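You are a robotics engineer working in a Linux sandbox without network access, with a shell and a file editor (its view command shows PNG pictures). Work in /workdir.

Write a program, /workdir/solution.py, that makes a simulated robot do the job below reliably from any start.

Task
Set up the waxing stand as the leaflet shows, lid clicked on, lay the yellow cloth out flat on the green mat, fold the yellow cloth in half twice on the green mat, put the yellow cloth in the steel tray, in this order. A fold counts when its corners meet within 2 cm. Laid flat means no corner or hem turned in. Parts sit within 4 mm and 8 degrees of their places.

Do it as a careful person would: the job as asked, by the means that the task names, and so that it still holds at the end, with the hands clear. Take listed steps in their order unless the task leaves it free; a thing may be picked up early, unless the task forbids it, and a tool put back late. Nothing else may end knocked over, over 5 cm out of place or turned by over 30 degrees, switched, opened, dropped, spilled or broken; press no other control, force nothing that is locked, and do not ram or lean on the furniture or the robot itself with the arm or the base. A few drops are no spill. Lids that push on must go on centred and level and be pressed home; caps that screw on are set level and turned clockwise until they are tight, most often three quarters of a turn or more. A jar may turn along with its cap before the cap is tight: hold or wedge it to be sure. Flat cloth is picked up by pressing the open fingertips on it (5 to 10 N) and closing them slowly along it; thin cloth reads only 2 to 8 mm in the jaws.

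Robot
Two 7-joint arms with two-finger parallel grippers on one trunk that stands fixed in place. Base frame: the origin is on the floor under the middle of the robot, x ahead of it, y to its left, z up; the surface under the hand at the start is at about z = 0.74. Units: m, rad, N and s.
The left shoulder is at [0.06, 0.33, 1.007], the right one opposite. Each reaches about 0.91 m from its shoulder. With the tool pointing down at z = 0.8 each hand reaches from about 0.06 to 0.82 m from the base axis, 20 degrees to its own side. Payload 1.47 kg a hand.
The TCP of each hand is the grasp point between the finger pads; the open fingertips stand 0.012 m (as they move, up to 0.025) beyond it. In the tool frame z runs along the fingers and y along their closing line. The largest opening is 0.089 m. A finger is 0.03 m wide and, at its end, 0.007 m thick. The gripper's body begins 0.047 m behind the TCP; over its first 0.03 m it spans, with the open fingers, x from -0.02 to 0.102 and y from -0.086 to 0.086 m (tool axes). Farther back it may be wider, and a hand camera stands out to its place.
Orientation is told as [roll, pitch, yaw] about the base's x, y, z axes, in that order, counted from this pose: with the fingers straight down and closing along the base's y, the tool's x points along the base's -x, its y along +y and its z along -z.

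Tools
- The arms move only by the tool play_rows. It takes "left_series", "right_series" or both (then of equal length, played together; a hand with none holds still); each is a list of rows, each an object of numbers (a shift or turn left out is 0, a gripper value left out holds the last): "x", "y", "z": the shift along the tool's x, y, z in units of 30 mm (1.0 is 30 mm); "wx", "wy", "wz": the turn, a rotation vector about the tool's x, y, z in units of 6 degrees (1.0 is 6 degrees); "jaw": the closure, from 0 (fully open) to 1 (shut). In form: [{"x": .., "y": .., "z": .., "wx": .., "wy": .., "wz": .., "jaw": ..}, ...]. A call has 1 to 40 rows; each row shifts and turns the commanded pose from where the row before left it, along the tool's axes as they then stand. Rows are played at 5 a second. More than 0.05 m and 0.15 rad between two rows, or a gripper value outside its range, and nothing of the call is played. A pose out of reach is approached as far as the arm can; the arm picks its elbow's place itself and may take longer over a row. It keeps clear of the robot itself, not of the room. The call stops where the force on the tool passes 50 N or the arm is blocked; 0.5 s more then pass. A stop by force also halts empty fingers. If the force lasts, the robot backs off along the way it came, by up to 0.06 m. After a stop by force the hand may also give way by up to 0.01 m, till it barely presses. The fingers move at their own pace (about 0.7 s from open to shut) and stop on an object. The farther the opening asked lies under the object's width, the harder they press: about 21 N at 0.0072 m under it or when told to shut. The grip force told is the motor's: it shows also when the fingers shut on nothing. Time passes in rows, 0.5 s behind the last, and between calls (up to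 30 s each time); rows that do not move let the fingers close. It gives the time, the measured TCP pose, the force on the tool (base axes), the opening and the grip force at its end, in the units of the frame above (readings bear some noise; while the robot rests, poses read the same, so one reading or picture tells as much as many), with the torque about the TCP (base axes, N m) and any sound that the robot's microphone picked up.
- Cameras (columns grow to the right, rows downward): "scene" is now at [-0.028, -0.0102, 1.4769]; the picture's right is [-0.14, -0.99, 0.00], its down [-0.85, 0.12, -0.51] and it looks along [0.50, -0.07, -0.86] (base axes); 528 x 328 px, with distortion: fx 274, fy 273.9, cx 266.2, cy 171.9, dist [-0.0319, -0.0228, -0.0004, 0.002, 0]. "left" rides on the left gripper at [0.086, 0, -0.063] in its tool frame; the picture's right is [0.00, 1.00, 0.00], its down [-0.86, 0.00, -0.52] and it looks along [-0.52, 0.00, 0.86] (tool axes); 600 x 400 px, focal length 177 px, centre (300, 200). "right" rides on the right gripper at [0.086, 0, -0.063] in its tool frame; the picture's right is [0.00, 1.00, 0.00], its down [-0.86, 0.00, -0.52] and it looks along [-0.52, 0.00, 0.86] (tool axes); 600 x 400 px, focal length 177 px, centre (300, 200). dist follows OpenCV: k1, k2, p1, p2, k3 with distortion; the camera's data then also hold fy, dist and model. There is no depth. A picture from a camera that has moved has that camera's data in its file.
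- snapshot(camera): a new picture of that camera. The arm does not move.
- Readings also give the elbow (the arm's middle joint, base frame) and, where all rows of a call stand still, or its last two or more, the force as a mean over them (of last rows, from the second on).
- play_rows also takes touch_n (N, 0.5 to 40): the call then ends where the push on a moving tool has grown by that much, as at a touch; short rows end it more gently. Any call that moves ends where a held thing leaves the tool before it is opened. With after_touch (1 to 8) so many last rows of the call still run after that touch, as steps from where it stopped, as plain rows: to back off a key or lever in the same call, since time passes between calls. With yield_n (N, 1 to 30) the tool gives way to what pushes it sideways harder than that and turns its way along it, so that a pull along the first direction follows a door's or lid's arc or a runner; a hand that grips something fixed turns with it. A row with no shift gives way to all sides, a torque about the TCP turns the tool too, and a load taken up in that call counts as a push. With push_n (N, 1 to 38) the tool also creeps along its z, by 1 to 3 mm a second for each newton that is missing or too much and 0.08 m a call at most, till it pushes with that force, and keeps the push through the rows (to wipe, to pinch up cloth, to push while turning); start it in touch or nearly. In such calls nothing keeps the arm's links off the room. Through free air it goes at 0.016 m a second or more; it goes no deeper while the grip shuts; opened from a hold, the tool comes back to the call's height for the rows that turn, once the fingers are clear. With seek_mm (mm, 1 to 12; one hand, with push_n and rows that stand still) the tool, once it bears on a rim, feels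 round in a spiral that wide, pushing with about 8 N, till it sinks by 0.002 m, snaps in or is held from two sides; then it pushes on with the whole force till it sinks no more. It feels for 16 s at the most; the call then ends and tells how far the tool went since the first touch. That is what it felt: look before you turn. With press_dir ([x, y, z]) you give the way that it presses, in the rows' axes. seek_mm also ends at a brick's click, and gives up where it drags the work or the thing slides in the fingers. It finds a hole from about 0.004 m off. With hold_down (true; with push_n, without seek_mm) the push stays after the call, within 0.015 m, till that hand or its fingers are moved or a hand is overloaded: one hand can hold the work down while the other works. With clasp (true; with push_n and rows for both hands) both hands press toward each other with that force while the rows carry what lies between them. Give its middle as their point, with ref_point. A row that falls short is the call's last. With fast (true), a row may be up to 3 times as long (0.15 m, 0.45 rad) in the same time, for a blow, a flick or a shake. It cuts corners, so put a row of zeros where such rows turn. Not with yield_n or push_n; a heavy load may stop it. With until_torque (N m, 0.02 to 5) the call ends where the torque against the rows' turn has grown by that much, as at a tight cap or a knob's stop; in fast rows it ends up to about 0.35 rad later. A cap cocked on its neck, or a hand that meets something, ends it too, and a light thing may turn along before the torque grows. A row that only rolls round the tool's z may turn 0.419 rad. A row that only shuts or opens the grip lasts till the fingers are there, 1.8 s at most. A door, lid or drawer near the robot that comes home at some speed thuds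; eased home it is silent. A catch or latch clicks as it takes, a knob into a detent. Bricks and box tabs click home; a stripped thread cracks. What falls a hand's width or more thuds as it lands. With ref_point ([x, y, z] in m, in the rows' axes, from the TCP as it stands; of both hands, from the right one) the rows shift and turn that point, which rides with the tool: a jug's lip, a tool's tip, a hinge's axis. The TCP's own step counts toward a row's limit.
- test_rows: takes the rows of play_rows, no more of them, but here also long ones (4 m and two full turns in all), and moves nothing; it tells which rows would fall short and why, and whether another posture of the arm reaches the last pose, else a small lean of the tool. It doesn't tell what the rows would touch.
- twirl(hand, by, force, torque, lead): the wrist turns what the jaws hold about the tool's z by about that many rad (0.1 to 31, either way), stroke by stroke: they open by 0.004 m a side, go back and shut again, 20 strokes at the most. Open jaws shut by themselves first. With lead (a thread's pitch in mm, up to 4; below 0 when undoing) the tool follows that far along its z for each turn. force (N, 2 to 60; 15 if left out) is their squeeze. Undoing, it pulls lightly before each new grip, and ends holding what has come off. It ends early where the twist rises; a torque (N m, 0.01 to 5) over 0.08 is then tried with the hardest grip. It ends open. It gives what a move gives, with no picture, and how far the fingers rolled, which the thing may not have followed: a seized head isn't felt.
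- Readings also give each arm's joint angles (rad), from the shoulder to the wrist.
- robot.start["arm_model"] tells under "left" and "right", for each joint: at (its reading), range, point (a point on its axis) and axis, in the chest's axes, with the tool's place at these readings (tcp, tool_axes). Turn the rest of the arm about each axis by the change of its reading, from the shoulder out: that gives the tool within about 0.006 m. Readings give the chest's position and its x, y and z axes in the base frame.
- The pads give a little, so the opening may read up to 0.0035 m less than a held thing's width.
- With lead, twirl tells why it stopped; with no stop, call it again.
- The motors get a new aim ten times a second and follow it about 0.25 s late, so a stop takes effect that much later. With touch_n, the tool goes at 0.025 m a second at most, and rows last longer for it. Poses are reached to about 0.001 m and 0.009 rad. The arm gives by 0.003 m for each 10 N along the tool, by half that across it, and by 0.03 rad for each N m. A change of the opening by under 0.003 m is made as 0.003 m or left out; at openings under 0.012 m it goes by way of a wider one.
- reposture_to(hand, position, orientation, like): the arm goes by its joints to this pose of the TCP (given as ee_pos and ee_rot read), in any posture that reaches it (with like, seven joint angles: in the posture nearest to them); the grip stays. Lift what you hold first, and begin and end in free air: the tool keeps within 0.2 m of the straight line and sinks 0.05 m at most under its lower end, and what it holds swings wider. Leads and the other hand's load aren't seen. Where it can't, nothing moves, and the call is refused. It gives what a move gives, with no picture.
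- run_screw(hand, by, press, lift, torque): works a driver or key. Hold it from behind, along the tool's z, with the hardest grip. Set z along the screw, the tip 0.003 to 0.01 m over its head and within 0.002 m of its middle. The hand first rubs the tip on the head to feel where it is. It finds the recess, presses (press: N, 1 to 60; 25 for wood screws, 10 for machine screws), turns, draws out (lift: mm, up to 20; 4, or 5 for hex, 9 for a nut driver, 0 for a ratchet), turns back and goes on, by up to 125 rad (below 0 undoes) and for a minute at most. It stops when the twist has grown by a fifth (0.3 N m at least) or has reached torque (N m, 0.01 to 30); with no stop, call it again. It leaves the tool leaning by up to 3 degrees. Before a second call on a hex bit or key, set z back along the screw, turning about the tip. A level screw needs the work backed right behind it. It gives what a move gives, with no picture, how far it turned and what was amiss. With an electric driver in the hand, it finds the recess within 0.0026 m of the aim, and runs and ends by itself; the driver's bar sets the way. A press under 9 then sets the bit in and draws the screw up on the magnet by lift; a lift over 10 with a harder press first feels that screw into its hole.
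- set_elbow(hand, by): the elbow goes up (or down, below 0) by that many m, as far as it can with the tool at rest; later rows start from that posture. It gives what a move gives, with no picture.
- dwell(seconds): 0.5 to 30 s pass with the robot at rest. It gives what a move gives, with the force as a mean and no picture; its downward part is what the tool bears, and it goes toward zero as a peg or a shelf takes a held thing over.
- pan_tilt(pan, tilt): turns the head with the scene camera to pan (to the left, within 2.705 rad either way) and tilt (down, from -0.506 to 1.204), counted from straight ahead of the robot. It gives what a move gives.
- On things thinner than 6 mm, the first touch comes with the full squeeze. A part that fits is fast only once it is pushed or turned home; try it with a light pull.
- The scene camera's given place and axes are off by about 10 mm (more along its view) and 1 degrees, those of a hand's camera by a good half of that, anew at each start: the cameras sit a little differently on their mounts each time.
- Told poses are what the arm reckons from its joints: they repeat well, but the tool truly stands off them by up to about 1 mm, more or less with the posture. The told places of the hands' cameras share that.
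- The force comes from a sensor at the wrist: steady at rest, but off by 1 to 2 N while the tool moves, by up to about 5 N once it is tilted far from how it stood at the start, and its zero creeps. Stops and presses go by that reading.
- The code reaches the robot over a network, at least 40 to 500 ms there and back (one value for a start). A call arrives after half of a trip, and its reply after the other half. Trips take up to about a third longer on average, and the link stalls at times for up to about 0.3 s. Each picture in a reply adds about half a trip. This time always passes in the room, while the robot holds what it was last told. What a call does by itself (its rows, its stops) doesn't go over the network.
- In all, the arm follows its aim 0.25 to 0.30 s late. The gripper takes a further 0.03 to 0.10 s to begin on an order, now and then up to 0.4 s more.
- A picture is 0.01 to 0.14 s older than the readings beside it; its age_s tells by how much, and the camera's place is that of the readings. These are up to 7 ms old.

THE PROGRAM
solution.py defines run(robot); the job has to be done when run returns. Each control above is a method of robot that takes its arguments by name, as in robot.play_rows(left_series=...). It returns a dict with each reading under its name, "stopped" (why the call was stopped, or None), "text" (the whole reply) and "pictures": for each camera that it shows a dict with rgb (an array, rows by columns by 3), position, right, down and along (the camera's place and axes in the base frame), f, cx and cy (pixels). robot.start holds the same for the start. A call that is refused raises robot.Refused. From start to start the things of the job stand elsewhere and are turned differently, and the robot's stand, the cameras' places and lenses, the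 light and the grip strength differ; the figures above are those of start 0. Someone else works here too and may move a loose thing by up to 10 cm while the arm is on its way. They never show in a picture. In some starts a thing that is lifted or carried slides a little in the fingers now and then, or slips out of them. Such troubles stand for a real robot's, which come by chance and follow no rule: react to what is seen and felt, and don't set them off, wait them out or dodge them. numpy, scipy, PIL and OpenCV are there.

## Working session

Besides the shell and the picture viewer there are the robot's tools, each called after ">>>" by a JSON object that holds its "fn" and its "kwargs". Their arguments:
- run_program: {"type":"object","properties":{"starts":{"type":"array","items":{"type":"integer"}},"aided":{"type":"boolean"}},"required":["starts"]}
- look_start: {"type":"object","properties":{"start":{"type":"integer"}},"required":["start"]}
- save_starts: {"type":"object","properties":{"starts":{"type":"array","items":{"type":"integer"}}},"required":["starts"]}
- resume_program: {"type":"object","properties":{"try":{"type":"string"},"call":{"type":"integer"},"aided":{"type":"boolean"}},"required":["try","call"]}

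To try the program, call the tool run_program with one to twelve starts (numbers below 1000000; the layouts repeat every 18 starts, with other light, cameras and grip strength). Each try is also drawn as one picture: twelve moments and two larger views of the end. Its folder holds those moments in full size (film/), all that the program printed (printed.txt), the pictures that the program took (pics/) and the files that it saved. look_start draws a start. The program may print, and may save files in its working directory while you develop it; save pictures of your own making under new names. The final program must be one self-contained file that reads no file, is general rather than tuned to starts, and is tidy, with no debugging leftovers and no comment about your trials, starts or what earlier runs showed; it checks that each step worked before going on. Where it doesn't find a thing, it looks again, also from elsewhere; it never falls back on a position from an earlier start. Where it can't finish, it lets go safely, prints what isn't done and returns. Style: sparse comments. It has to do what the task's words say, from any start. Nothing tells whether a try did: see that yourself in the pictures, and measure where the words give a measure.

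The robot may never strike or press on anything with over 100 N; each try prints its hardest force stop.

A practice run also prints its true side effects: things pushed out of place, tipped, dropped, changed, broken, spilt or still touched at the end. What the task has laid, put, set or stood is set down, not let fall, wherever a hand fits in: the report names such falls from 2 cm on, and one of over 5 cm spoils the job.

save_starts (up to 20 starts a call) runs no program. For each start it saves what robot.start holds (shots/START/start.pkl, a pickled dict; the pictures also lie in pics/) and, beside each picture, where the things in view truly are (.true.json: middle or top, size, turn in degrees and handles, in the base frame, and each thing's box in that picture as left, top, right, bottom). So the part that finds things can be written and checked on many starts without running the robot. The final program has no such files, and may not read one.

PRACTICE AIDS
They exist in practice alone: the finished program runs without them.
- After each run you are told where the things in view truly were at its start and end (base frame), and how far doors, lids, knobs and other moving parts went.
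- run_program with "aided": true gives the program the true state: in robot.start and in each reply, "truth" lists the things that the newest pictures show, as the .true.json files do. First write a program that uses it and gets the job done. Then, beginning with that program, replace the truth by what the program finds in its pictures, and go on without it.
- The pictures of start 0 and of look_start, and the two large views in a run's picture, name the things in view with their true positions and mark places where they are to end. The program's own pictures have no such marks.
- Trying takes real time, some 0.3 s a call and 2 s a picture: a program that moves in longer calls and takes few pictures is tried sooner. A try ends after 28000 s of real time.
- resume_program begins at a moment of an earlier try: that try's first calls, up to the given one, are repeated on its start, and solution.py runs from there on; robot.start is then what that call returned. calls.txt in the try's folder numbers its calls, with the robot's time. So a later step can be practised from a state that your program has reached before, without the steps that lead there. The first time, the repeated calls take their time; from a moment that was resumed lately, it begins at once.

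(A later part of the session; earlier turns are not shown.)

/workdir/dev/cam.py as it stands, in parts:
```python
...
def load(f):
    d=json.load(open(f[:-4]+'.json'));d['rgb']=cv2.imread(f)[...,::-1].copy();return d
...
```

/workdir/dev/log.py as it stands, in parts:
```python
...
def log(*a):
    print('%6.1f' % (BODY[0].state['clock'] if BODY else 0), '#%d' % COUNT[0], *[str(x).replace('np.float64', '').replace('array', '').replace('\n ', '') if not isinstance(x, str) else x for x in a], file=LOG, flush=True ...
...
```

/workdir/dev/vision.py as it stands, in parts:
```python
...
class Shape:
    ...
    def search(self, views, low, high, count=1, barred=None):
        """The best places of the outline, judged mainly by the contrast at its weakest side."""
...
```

View /workdir/v/a.png

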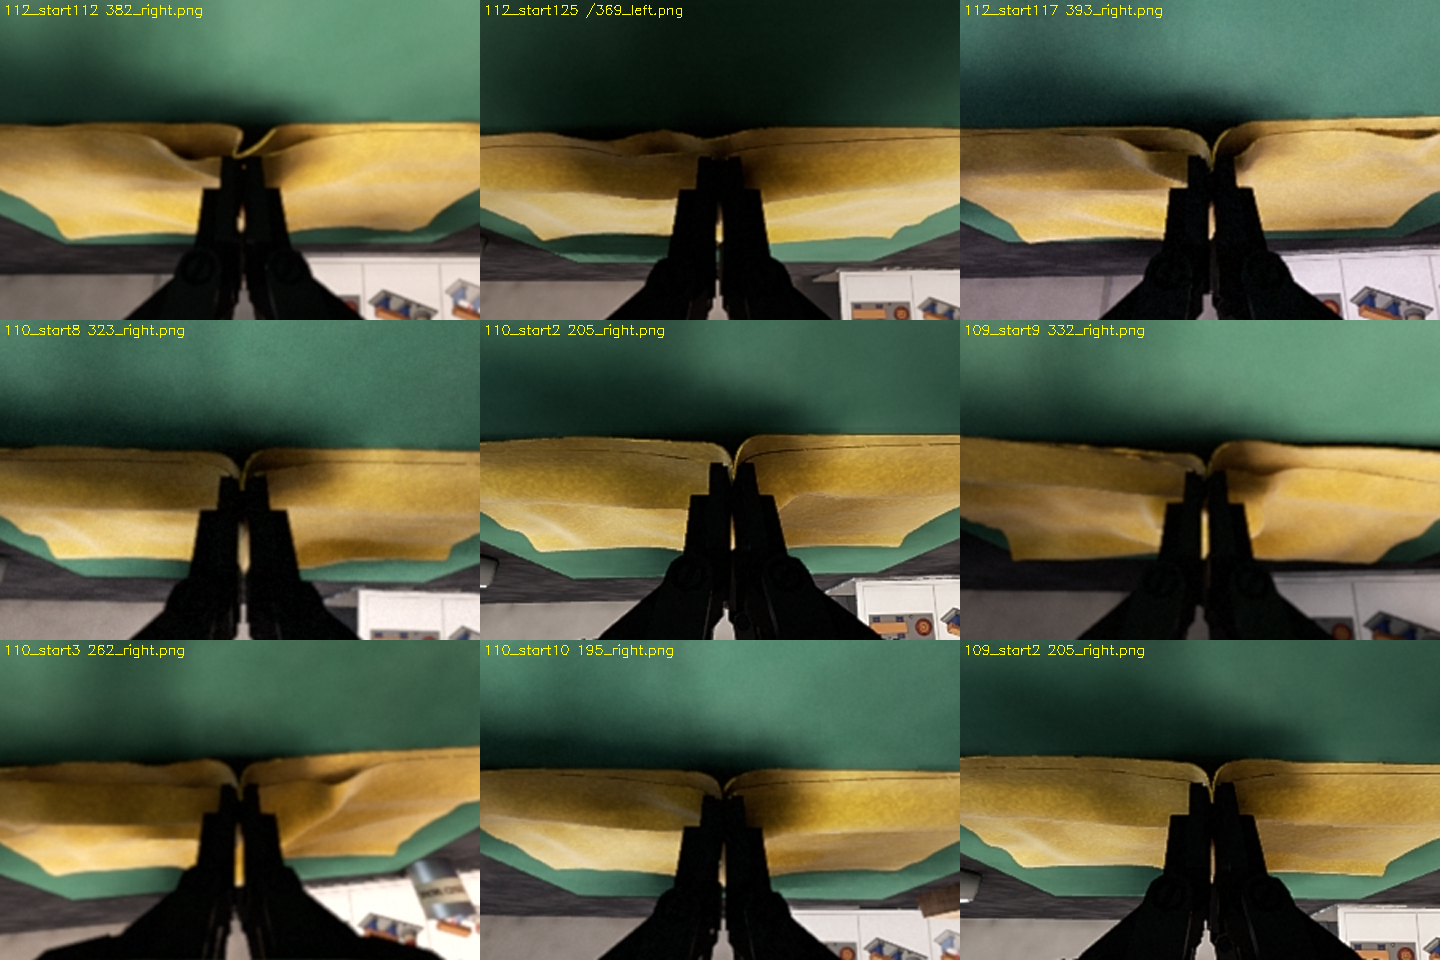

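```bash
cd /workdir && for v in 5 6 7 8 9 10; do echo "--- v$v"; awk '/def stow/,/def put_down|def outline|def attempt|def lay_out/' dev/cloth_v$v.py | head -32 | cut -c1-170; done 2>/dev/null | head -130; grep -h " tug " runs/113_start{0,13,9,8,17,15,1}/log.txt | grep bent | cut -c1-100; sed -n '/#115 tug/,/#122/p' runs/113_start0/log.txt | cut -c1-100; sed -n 112,124p runs/113_start0/calls.txt | cut -c1-200
```

```text
--- v5
    def stow(self, seen, inset=0.014, width=0.04):
        """Takes the folded cloth by the middle of its last fold and lays it into the tray."""
        body, hand = self.body, 'right'
        meets = seen.corners(begin=0.015, end=0.07)[1]
        fold, hem = (meets[0] + meets[3]) / 2, (meets[1] + meets[2]) / 2
        inward = unit(hem - fold)
        fold, hem = seen.crossing(fold, -inward), seen.crossing(hem, inward)
        log('stow', fold, hem)
        if not self.pinch({hand: Pinch.around(fold + inset * inward, across(inward), width, -1.5 * np.pi)}, push=9, top=LYING + 0.004):
            return False
        here = body.aim[hand]
        turn = wrap(self.tray[2] - bearing(inward), np.pi / 2)
        way, depth = -turned(inward, turn), CLOTH / 2 - inset
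        end, top = depth - CLOTH / 4, MAT_TOP + SHUT + depth + 0.012
        self.carry({hand: [self.held(hand, at(here.p[:2] + 0.04 * k * inward, z), here.yaw) for k, z in ((0.7, top - 0.07), (1, top + 0.025))]}, step=0.02, rest=2)
        refresh(hand); log(body.aim[hand].p); cloth_truth('hang')
        path = ((-0.15, top + 0.025), (-0.14, top - 0.01), (-0.11, top - 0.04), (0, 0.778))
        self.carry({hand: [self.held(hand, at(self.tray[:2] + (end + s) * way, z), here.yaw + turn) for s, z in path]}, step=0.02)
        refresh(hand); cloth_truth('down')
        self.bear({hand: 1}, 4)
        self.drag({hand: np.zeros(2)}, {hand: np.linspace(jaw_for(0.012), jaw_for(width), 6)}, 4)
        self.rise([hand], 0.06)
        return True

    def put_down(self):
--- v6
    def stow(self, seen, inset=0.014, width=0.04):
        """Takes the folded cloth by the middle of its last fold and lays it into the tray."""
        body, hand = self.body, 'right'
        meets = seen.corners(begin=0.015, end=0.07)[1]
        fold, hem = (meets[0] + meets[3]) / 2, (meets[1] + meets[2]) / 2
        inward = unit(hem - fold)
        fold, hem = seen.crossing(fold, -inward), seen.crossing(hem, inward)
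        log('stow', fold, hem)
        if not self.pinch({hand: Pinch.around(fold + inset * inward, across(inward), width, -1.5 * np.pi)}, push=9, top=LYING + 0.004):
            return False
        here = body.aim[hand]
        turn = wrap(self.tray[2] - bearing(inward), np.pi / 2)
        way, depth = -turned(inward, turn), CLOTH / 2 - inset
        end, top = depth - CLOTH / 4, MAT_TOP + SHUT + depth + 0.012
        self.carry({hand: [self.held(hand, at(here.p[:2] + 0.04 * k * inward, z), here.yaw) for k, z in ((0.7, top - 0.07), (1, top + 0.025))]}, step=0.02, rest=2)
        refresh(hand); log(body.aim[hand].p); cloth_truth('hang')
        path = ((-0.15, top + 0.025), (-0.14, top - 0.01), (-0.11, top - 0.04), (0, 0.778))
        self.carry({hand: [self.held(hand, at(self.tray[:2] + (end + s) * way, z), here.yaw + turn) for s, z in path]}, step=0.02)
        refresh(hand); cloth_truth('down')
        self.bear({hand: 1}, 4)
        self.drag({hand: np.zeros(2)}, {hand: np.linspace(jaw_for(0.012), jaw_for(width), 6)}, 4)
        self.rise([hand], 0.06)
        return True

    def put_down(self):
--- v7
    def stow(self, seen, inset=0.014, width=0.045):
        """Takes the folded cloth by the middle of its last fold and lays it into the tray."""
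        body, hand = self.body, 'right'
        meets = seen.corners(begin=0.015, end=0.07)[1]
        fold, hem = (meets[0] + meets[3]) / 2, (meets[1] + meets[2]) / 2
        inward = unit(hem - fold)
        fold, hem = seen.crossing(fold, -inward), seen.crossing(hem, inward)
        log('stow', fold, hem)
        if not self.pinch({hand: Pinch.around(fold + inset * inward, across(inward), width, -1.5 * np.pi)}, push=9, top=LYING + 0.004):
            return False
        here = body.aim[hand]
        turn = wrap(self.tray[2] - bearing(inward), np.pi / 2)
        way, depth = -turned(inward, turn), CLOTH / 2 - inset
        end, top = depth - CLOTH / 4, MAT_TOP + SHUT + depth + 0.012
        self.carry({hand: [self.held(hand, at(here.p[:2] + 0.04 * k * inward, z), here.yaw) for k, z in ((0.7, top - 0.07), (1, top + 0.025))]}, step=0.02, rest=2)
        refresh(hand); log(body.aim[hand].p); cloth_truth('hang')
        path = ((-0.15, top + 0.025), (-0.14, top - 0.01), (-0.11, top - 0.04), (0, 0.778))
        self.carry({hand: [self.held(hand, at(self.tray[:2] + (end + s) * way, z), here.yaw + turn) for s, z in path]}, step=0.02)
        refresh(hand); cloth_truth('down')
        self.unpinch([hand], push=5, width=0.055)
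        self.rise([hand], 0.06)
        return True

    def put_down(self):
--- v8
    def stow(self, seen, inner=0.02):
        """Takes the folded cloth by the middle of its last fold and draws it over the rim into the tray."""
        body, hand = self.body, 'right'
        meets = seen.corners(begin=0.015, end=0.07)[1]
        fold, hem = (meets[0] + meets[3]) / 2, (meets[1] + meets[2]) / 2
        inward = unit(hem - fold)
        fold = seen.crossing(fold, -inward)
        log('stow', fold, hem)
        pinch = Pinch.inside(fold, inward, -0.012, inner, -np.pi, step=0.004) if inner else Pinch.around(fold + 0.012 * inward, across(inward), 0.035, -1.5 * np.pi)
        if not self.pinch({hand: pinch}, push=7, top=LYING + 0.004):
            return False
        refresh(hand); cloth_truth('held')
        here = body.aim[hand]
        turn = wrap(self.tray[2] - bearing(inward), np.pi / 2)
        way = -turned(inward, turn)
        end = self.tray[:2] + (CLOTH / 4 - 0.018) * way
        path = ((-0.22, 0.05), (-0.14, 0.055), (-0.02, 0.045), (0, 0.012))
        self.carry({hand: [self.held(hand, at(end + s * way, MAT_TOP + SHUT + z), here.yaw + turn) for s, z in path]}, step=0.015)
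        refresh(hand); cloth_truth('down')
        if inner:
            body.grip([hand], [jaw_for(0.02)])
            body.go(hand, *(body.aim[hand].shifted(at(s * way, z)) for s, z in ((0.015, 0), (0.025, 0.03), (0.025, 0.07))), step=0.012)
        else:
            self.unpinch([hand], push=5, width=0.045)
            self.rise([hand], 0.06)
        return True

    def stow2(self, seen, inset=0.027):
        """Takes the folded cloth by its closed corner and draws it over the rim into the tray."""
        body, hand = self.body, 'right'
        meets = seen.corners(begin=0.015, end=0.07)[1]
        inward = unit(meets[2] - meets[0])
--- v9
    def stow(self, seen, deep):
        """Takes the folded cloth across the middle of its last fold and draws it over the rim into the tray."""
        body, hand = self.body, 'right'
        meets = seen.corners(begin=0.015, end=0.07)[1]
        fold, hem = (meets[0] + meets[3]) / 2, (meets[1] + meets[2]) / 2
        inward = unit(hem - fold)
        fold = seen.crossing(fold, -inward)
        log('stow', fold, hem)
        if not self.pinch({hand: Pinch.inside(fold, inward, -0.012, deep, -np.pi, step=0.004)}, push=7, top=LYING + 0.004, firm=0):
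            return False
        refresh(hand); cloth_truth('held')
        turn = wrap(self.tray[2] - bearing(inward), np.pi / 2)
        way, yaw = -turned(inward, turn), body.aim[hand].yaw + turn
        end = self.tray[:2] + (CLOTH / 4 - 0.018) * way
        path = ((-0.22, 0.05), (-0.14, 0.055), (-0.02, 0.045), (0, 0.012))
        self.carry({hand: [self.held(hand, at(end + s * way, MAT_TOP + SHUT + z), yaw) for s, z in path]}, step=0.015)
        refresh(hand); cloth_truth('down')
        body.grip([hand], [jaw_for(0.02)])
        body.go(hand, *(body.aim[hand].shifted(at(s * way, z)) for s, z in ((0.015, 0), (0.025, 0.03), (0.025, 0.07))), step=0.012)
 149.7 #67 tug 1 bent -2 [([109.,  11.]), ([123.,  12.])]
 228.9 #106 tug 1 bent 1 [([85.,  1.]), ([86., -0.])]
 244.5 #115 tug -1 bent 0 [([-26., -11.]), ([ -0., -12.])]
 261.2 #126 tug 1 bent -6 [([ 27., -11.]), ([67., -8.])]
 316.5 #158 tug 1 bent -4 [([93., -5.]), ([99., -1.])]
 398.4 #203 tug 1 bent -7 [([74., -5.]), ([74.,  2.])]
 145.7 #67 tug 1 bent 6 [([134.,   6.]), ([130.,   0.])]
 225.4 #111 tug 1 bent -14 [([101.,  -9.]), ([101.,   5.])]
 240.7 #120 tug -1 bent 0 [([-26.,  11.]), ([-21.,  11.])]
 258.3 #131 tug 1 bent 14 [([24.,  1.]), ([ 70., -16.])]
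 308.8 #160 tug 1 bent -3 [([94., 10.]), ([107.,  13.])]
 397.9 #206 tug 1 bent 15 [([84.,  5.]), ([ 88., -10.])]
 184.6 #83 tug 1 bent -2 [([131.,  -8.]), ([113.,  -6.])]
 292.1 #135 tug 1 bent -5 [([73., -4.]), ([83.,  0.])]
 307.4 #145 tug -1 bent 4 [([-32.,  -1.]), ([-17.,  -5.])]
 332.5 #161 tug 1 bent -4 [([31., -5.]), ([78., -5.])]
 151.8 #68 tug -1 bent 4 [([-89.,   6.]), ([-90.,   2.])]
 222.5 #108 tug -1 bent 1 [([-103.,   -4.]), ([-100.,   -5.])]
 238.6 #117 tug 1 bent 0 [([57.,  1.]), ([58.,  1.])]
 254.0 #126 tug -1 bent -1 [([-43.,   1.]), ([-43.,   2.])]
 310.8 #154 tug -1 bent -1 [([-70.,   0.]), ([-69.,   1.])]
 384.3 #196 tug -1 bent 1 [([-90.,  -3.]), ([-86.,  -4.])]
 160.3 #71 tug -1 bent 1 [([-84.,   1.]), ([-85.,   0.])]
 236.3 #113 tug -1 bent 34 [([-101.,   17.]), ([-87., -17.])]
 254.2 #123 tug 1 bent 5 [([65., -9.]), ([ 47., -14.])]
 273.2 #134 tug -1 bent -1 [([-14., -13.]), ([-17., -12.])]
 207.9 #93 tug -1 bent 0 [([-97.,  12.]), ([-121.,   11.])]
 285.6 #137 tug -1 bent -1 [([-56.,  -2.]), ([-68.,  -1.])]
 300.9 #146 tug 1 bent -2 [([134., -10.]), ([ 89., -11.])]
 318.8 #157 tug -1 bent 10 [([-67.,  -3.]), ([-26., -17.])]
 381.9 #184 tug -1 bent -2 [([-78.,   8.]), ([-100.,    9.])]
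 243.0 #93 tug -1 bent 6 [([-84.,  15.]), ([-113.,    7.])]
 324.7 #129 tug -1 bent -3 [([-101.,   -2.]), ([-90.,   1.])]
 394.4 #157 tug -1 bent -2 [([-83., -12.]), ([-74., -11.])]
 244.5 #115 tug -1 bent 0 [([-26., -11.]), ([ -0., -12.])]
 250.3 #118    >> play_rows ['stopped in row 5 (right hand): the force on the tool passed its limit 
 255.4 #121    >> play_rows ['stopped in row 2 (right hand): the force on the tool passed its limit 
 257.5 #122   tugged [([3.9, 2.4, 7.2]), ([-0.4,  3.6,  5.7])]
112 242.0 s play_rows
113 244.5 s play_rows
114 244.6 s snapshot
115 244.8 s snapshot
116 247.5 s play_rows
117 248.8 s play_rows
118 250.3 s play_rows
119 252.4 s play_rows
120 254.5 s play_rows
121 255.4 s play_rows
122 257.5 s play_rows
123 258.7 s play_rows
124 261.2 s play_rows
```

```bash
cd /workdir && python3 - <<'E'
import glob,re,pickle,numpy as np
for f in sorted(glob.glob('runs/*/log.txt')):
    if int(f[5:8])<107: continue
    L=open(f).read().split('\n')
    for i,l in enumerate(L):
        if 'STAGE fold1' in l:
            out=[]
            for m in L[max(0,i-22):i]:
                if ' lifted ' in m: out.append(m.split('lifted')[1].strip())
                if 'lengths' in m: out.append(m.split('lengths')[1].strip())
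                if 'flat?' in m: out=[m.split('flat?')[1][:6]]
            D=eval(re.search(r'open \S+ (\[.*?\])',l).group(1))
            print(f[5:-8],' '.join(out),sorted(D)[:2],L[i+1].split('over')[-1][:30] if 'over' in L[i+1] else '')
for d in sorted(glob.glob('runs/113_*')):
    S=pickle.load(open(d+'/site.pkl','rb')); print(d[5:],S['mat'].round(3),(S['leaflet']-[*S['mat'][:2],0]).round(3) if S['leaflet'] is not None else None)
E
```

```text
107_start0 [0.0021, 0.0021] left [146. 142.] right [145. 146.] [2, 3] 
107_start10 [0.002, 0.002] left [140. 144.] right [136. 146.] [3, 3] 
107_start2 [0.002, 0.0] [0.002] left [138. 148.] right [125. 138.] [5, 7] 
107_start9 [0.002, 0.0] [0.002] left [141. 147.] right [140. 152.] [4, 11] 
109_start0  1.03  [0.0021, 0.0021] left [141. 144.] right [140. 151.] [3, 5] 
109_start1  1.015 [0.0021, 0.0] [0.0021] left [140. 144.] right [126. 128.] [13, 35] 
109_start10 [0.002, 0.0] [0.002] left [139. 145.] right [125. 132.] [15, 35] 
109_start13  1.012 [0.002, 0.002] left [142. 143.] right [137. 149.] [4, 5] 
109_start2  1.014 [0.002, 0.002] left [142. 144.] right [141. 145.] [1, 5] 
109_start3  1.001 [0.002, 0.002] left [161. 130.] [280, 284] 
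109_start3 [0.002, 0.002] left [170. 117.] [275, 277] 
109_start3 [0.002, 0.0025] left [168. 117.] [272, 273] 
109_start5  1.006 [0.0021, 0.0024] left [140. 145.] right [137. 148.] [1, 2] 
109_start7  1.016 [0.0021, 0.0021] left [140. 147.] right [138. 147.] [5, 9] 
109_start8  1.006 [0.0021, 0.0023] left [134. 147.] right [139. 146.] [1, 2] 
109_start9  0.951 [0.0, 0.002] [0.0017] left [140. 129.] right [129. 142.] [16, 31] 
110_start0  1.003 [0.0021, 0.0] [0.0021] left [140. 128.] right [139. 144.] [1, 4]  [ 6.  6. 10.  5.] 0.524
110_start10  1.015 [0.002, 0.002] left [141. 143.] right [139. 147.] [7, 8]  [1. 5. 9. 5.] 0.52
110_start11  0.988 [0.0021, 0.0023] left [141. 142.] right [141. 112.] [285, 287] 
110_start2  1.018 [0.002, 0.002] left [138. 145.] right [140. 143.] [1, 3]  [ 0.  5. 10.  6.] 0.516
110_start3  1.0 [ [0.0025, 0.002] left [139. 143.] right [142. 141.] [5, 6]  [ 4.  6. 10.  5.] 0.522
110_start5  1.013 [0.0021, 0.0021] left [140. 147.] right [141. 145.] [1, 3]  [1. 4. 7. 5.] 0.514
110_start8  0.972 [0.0021, 0.0021] left [140. 144.] right [139. 119.] [282, 289] 
110_start8  1.014 [0.0021, 0.0021] left [138. 145.] right [140. 124.] [2, 4]  [1. 6. 7. 4.] 0.517
110_start9  1.02  [0.0, 0.002] [0.002] left [139. 137.] right [139. 147.] [2, 6]  [ 3.  5. 10.  9.] 0.526
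112_start109  1.008 [0.002, 0.0] [0.002] left [139. 124.] right [136. 134.] [12, 32]  [ 1.  4.  5. 17.] 0.532
112_start112  1.013 [0.0019, 0.0019] left [142. 143.] right [137. 146.] [3, 5]  [ 3.  8. 10.  7.] 0.522
112_start116  0.995 [0.002, 0.002] left [138. 154.] right [150. 112.] [284, 288] 
112_start117  1.016 [0.0019, 0.0019] left [141. 150.] right [137. 125.] [1, 9]  [5. 7. 8. 3.] 0.518
112_start125  1.019 [0.002, 0.002] left [138. 142.] right [141. 146.] [5, 7]  [ 4.  2. 12.  3.] 0.52
113_start0 [ 0.434 -0.057 -0.   ] [0.27  0.216 0.012]
113_start1 [0.586 0.044 0.   ] [0.293 0.26  0.012]
113_start10 [ 0.534 -0.004 -0.001] [0.281 0.3   0.06 ]
113_start11 [ 0.586 -0.056 -0.001] [ 0.27   0.287 -0.035]
113_start13 [ 0.384 -0.206 -0.002] [0.236 0.285 0.107]
113_start15 [ 0.636 -0.006 -0.001] [ 0.27   0.406 -0.035]
113_start17 [ 0.686 -0.055 -0.   ] [0.284 0.405 0.06 ]
113_start2 [ 0.535  0.046 -0.001] [0.249 0.399 0.06 ]
113_start3 [ 0.486  0.096 -0.001] [0.264 0.26  0.06 ]
113_start5 [ 0.534  0.046 -0.001] [0.274 0.404 0.012]
113_start8 [ 0.484 -0.005  0.001] [ 0.275  0.359 -0.083]
113_start9 [ 0.385 -0.106  0.   ] [0.255 0.266 0.155]
```

```bash
cd /workdir && cat pinchstat.py | head -30; for r in 109 110 111 112 113; do echo $r $(cat runs/${r}_*/log.txt | grep " lifted " | grep -c ",") $(cat runs/${r}_*/log.txt | grep " lifted " | grep "," | grep -cE "\[0\.0,|, 0\.0\]"); done; for r in 109_start1 109_start10 112_start109 110_start0 110_start9 107_start2; do echo == $r; grep -B9 -A3 -m1 -E "lifted \[0.00[0-9]+, 0.0\]|lifted \[0.0, " <(tac runs/$r/log.txt | tac | awk '/flat\?|STAGE iron/{buf=""} {buf=buf"\n"$0} /STAGE fold1/{print buf; exit}') | grep -v TRUE | cut -c1-220; done
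```

```text
import re,glob,sys,collections
rows=[]
for d in sorted(glob.glob('runs/0[5-7]*_start*')):
    try: L=open(d+'/log.txt').read().split('\n')
    except: continue
    kind='?';imb=None;first=True
    for l in L:
        m=re.match(r'\s*[\d.]+ #(\d+) (.*)',l)
        if not m: continue
        t=m.group(2).strip()
        for k in ('heap','tip','survey','fold 2','stow'):
            if t.startswith(k): kind=k;first=True
        if t.startswith('STAGE'): kind='after '+t.split()[1];first=True
        if t.startswith('imbalance'): imb=t[10:]
        if t.startswith('lifted'):
            if first: rows.append((kind,d[5:],eval(t[7:]),imb))
            first=False
by=collections.defaultdict(list)
for k,d,w,i in rows: by[k]+= [round(x*1e4) for x in w]
for k,v in by.items(): print(k,len(v),sorted(v))
for r in rows:
    if r[0]=='tip' and min(r[2])<0.0015: print(r)
109 40 5
110 49 6
111 28 1
112 41 2
113 24 1
== 109_start1

 315.2 #128 flat? 1.015 [3. 3. 4. 3.] [[-2.  1.  6.][-4. -3. -7.]]
 323.8 #131   imbalance [-0.  -0.4] [(9.1), (8.3)]
 325.7 #132   imbalance [-0.   -0.31] [(9.1), (8.9)]
 327.5 #133   imbalance [-0.05 -0.14] [(9.1), (8.8)]
 336.9 #134 pinched [(([0.5663, 0.1821, 0.7697]), ([ 0., -0.]), 0.0044), (([ 0.5671, -0.1048,  0.7686]), ([-0.,  0.]), 0.0)]
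 338.6 #135    >> play_rows ['stopped in row 3 (right hand): the held thing left the tool; the commanded pose is now the measured one']
 338.6 #135 lifted [0.0021, 0.0]
 343.2 #137   imbalance [-0.76] [(9.2)]
 345.0 #138   imbalance [0.09] [(9.2)]
== 109_start10

 250.2 #120 flat? 1.014 [3. 4. 2. 6.] [[ 2.  2. -2.][-2. -3. -5.]]
 257.1 #123   imbalance [ 0.22 -0.55] [(9.5), (8.9)]
 258.6 #124   imbalance [ 0.19 -0.56] [(9.7), (8.8)]
 260.1 #125   imbalance [ 0.36 -0.19] [(9.6), (9.2)]
 261.7 #126   imbalance [0.29 0.15] [(7.9), (9.0)]
 263.2 #127   imbalance [0.01 0.16] [(9.0), (8.7)]
 272.2 #128 pinched [(([0.5237, 0.1321, 0.7696]), ([-0., -0.]), 0.0044), (([ 0.5271, -0.1543,  0.7686]), ([-0.01, -0.  ]), 0.0)]
 273.3 #129    >> play_rows ['stopped in row 3 (right hand): the held thing left the tool; the commanded pose is now the measured one']
 273.3 #129 lifted [0.002, 0.0]
 277.3 #131   imbalance [-0.22] [(9.0)]
 286.3 #132 pinched [(([ 0.5304, -0.1538,  0.7691]), ([-0., -0.]), 0.006)]
== 112_start109

 659.5 #316 flat? 1.008 [3. 3. 4. 3.] [[ 3.  1.  5.][-5. -3. -4.]] True
 666.9 #319   imbalance [ 0.29 -0.7 ] [(8.6), (9.7)]
 668.5 #320   imbalance [ 0.5  -0.24] [(7.9), (8.5)]
 670.1 #321   imbalance [-0.17 -0.01] [(8.2), (10.2)]
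 679.2 #322 pinched [(([0.5669, 0.1762, 0.7691]), ([-0.01, -0.  ]), 0.0048), (([ 0.5536, -0.1146,  0.7686]), ([-0.,  0.]), 0.0)]
 680.6 #323    >> play_rows ['stopped in row 3 (right hand): the held thing left the tool; the commanded pose is now the measured one']
 680.6 #323 lifted [0.002, 0.0]
 684.8 #325   imbalance [-0.07] [(9.1)]
 692.6 #326 pinched [(([ 0.554 , -0.1141,  0.7691]), ([-0.,  0.]), 0.0077)]
== 110_start0

 481.8 #241 flat? 1.003 [3. 8. 3. 5.] [[ 2.  4.  6.][ 0. -5. -8.]] True
 488.4 #244   imbalance [ 0.52 -0.77] [(8.2), (8.1)]
 489.9 #245   imbalance [-0.19  0.09] [(8.1), (9.7)]
 499.2 #246 pinched [(([0.4606, 0.0742, 0.769 ]), ([-0., -0.]), 0.0048), (([ 0.4786, -0.2175,  0.7682]), ([-0.01,  0.  ]), 0.0)]
 500.2 #247    >> play_rows ['stopped in row 3 (right hand): the held thing left the tool; the commanded pose is now the measured one']
 500.2 #247 lifted [0.0021, 0.0]
 504.1 #249   imbalance [-0.37] [(9.6)]
 505.6 #250   imbalance [-0.31] [(9.2)]
== 110_start9

 314.6 #159 flat? 1.02 [6. 7. 6. 2.] [[-3. -1.  0.][-3. -3. -3.]] True
 320.7 #162   imbalance [ 0.72 -0.7 ] [(8.7), (9.8)]
 322.1 #163   imbalance [-0.04 -0.21] [(8.5), (9.0)]
 330.1 #164 pinched [(([0.4128, 0.0318, 0.7683]), ([-0., -0.]), 0.0), (([ 0.4109, -0.2591,  0.7692]), ([-0.01,  0.  ]), 0.0053)]
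 331.1 #165    >> play_rows ['stopped in row 3 (left hand): the held thing left the tool; the commanded pose is now the measured one']
 331.1 #165 lifted [0.0, 0.002]
 334.9 #167   imbalance [0.36] [(8.5)]
 336.3 #168   imbalance [0.27] [(10.7)]
== 107_start2
 159.9 #73    >> play_rows ['stopped in row 2 (left hand): the held thing left the tool; the commanded pose is now the measured one']
 162.2 #76 survey 0.965 True blunt [4. 3. 4. 4.] sides [309. 305. 306. 309.]
 162.2 #76 STAGE open_up open 0.94 [309, 307, 311, 313, 442, 434] xy  z [0, 2, 3, 0]
 162.2 #76 short [ 6. 19.  4.] 1
 168.4 #79   imbalance [0.21 0.15] [(8.4), (9.6)]
 176.5 #80 pinched [(([0.5213, 0.1823, 0.7685]), ([ 0.01, -0.  ]), 0.004), (([ 0.5313, -0.0989,  0.7684]), ([0., 0.]), 0.0)]
 177.4 #81    >> play_rows ['stopped in row 3 (right hand): the held thing left the tool; the commanded pose is now the measured one']
 177.4 #81 lifted [0.002, 0.0]
 181.9 #83   imbalance [-0.13] [(9.9)]
 190.8 #84 pinched [(([ 0.5334, -0.0976,  0.7689]), ([ 0.01, -0.  ]), 0.004)]
```

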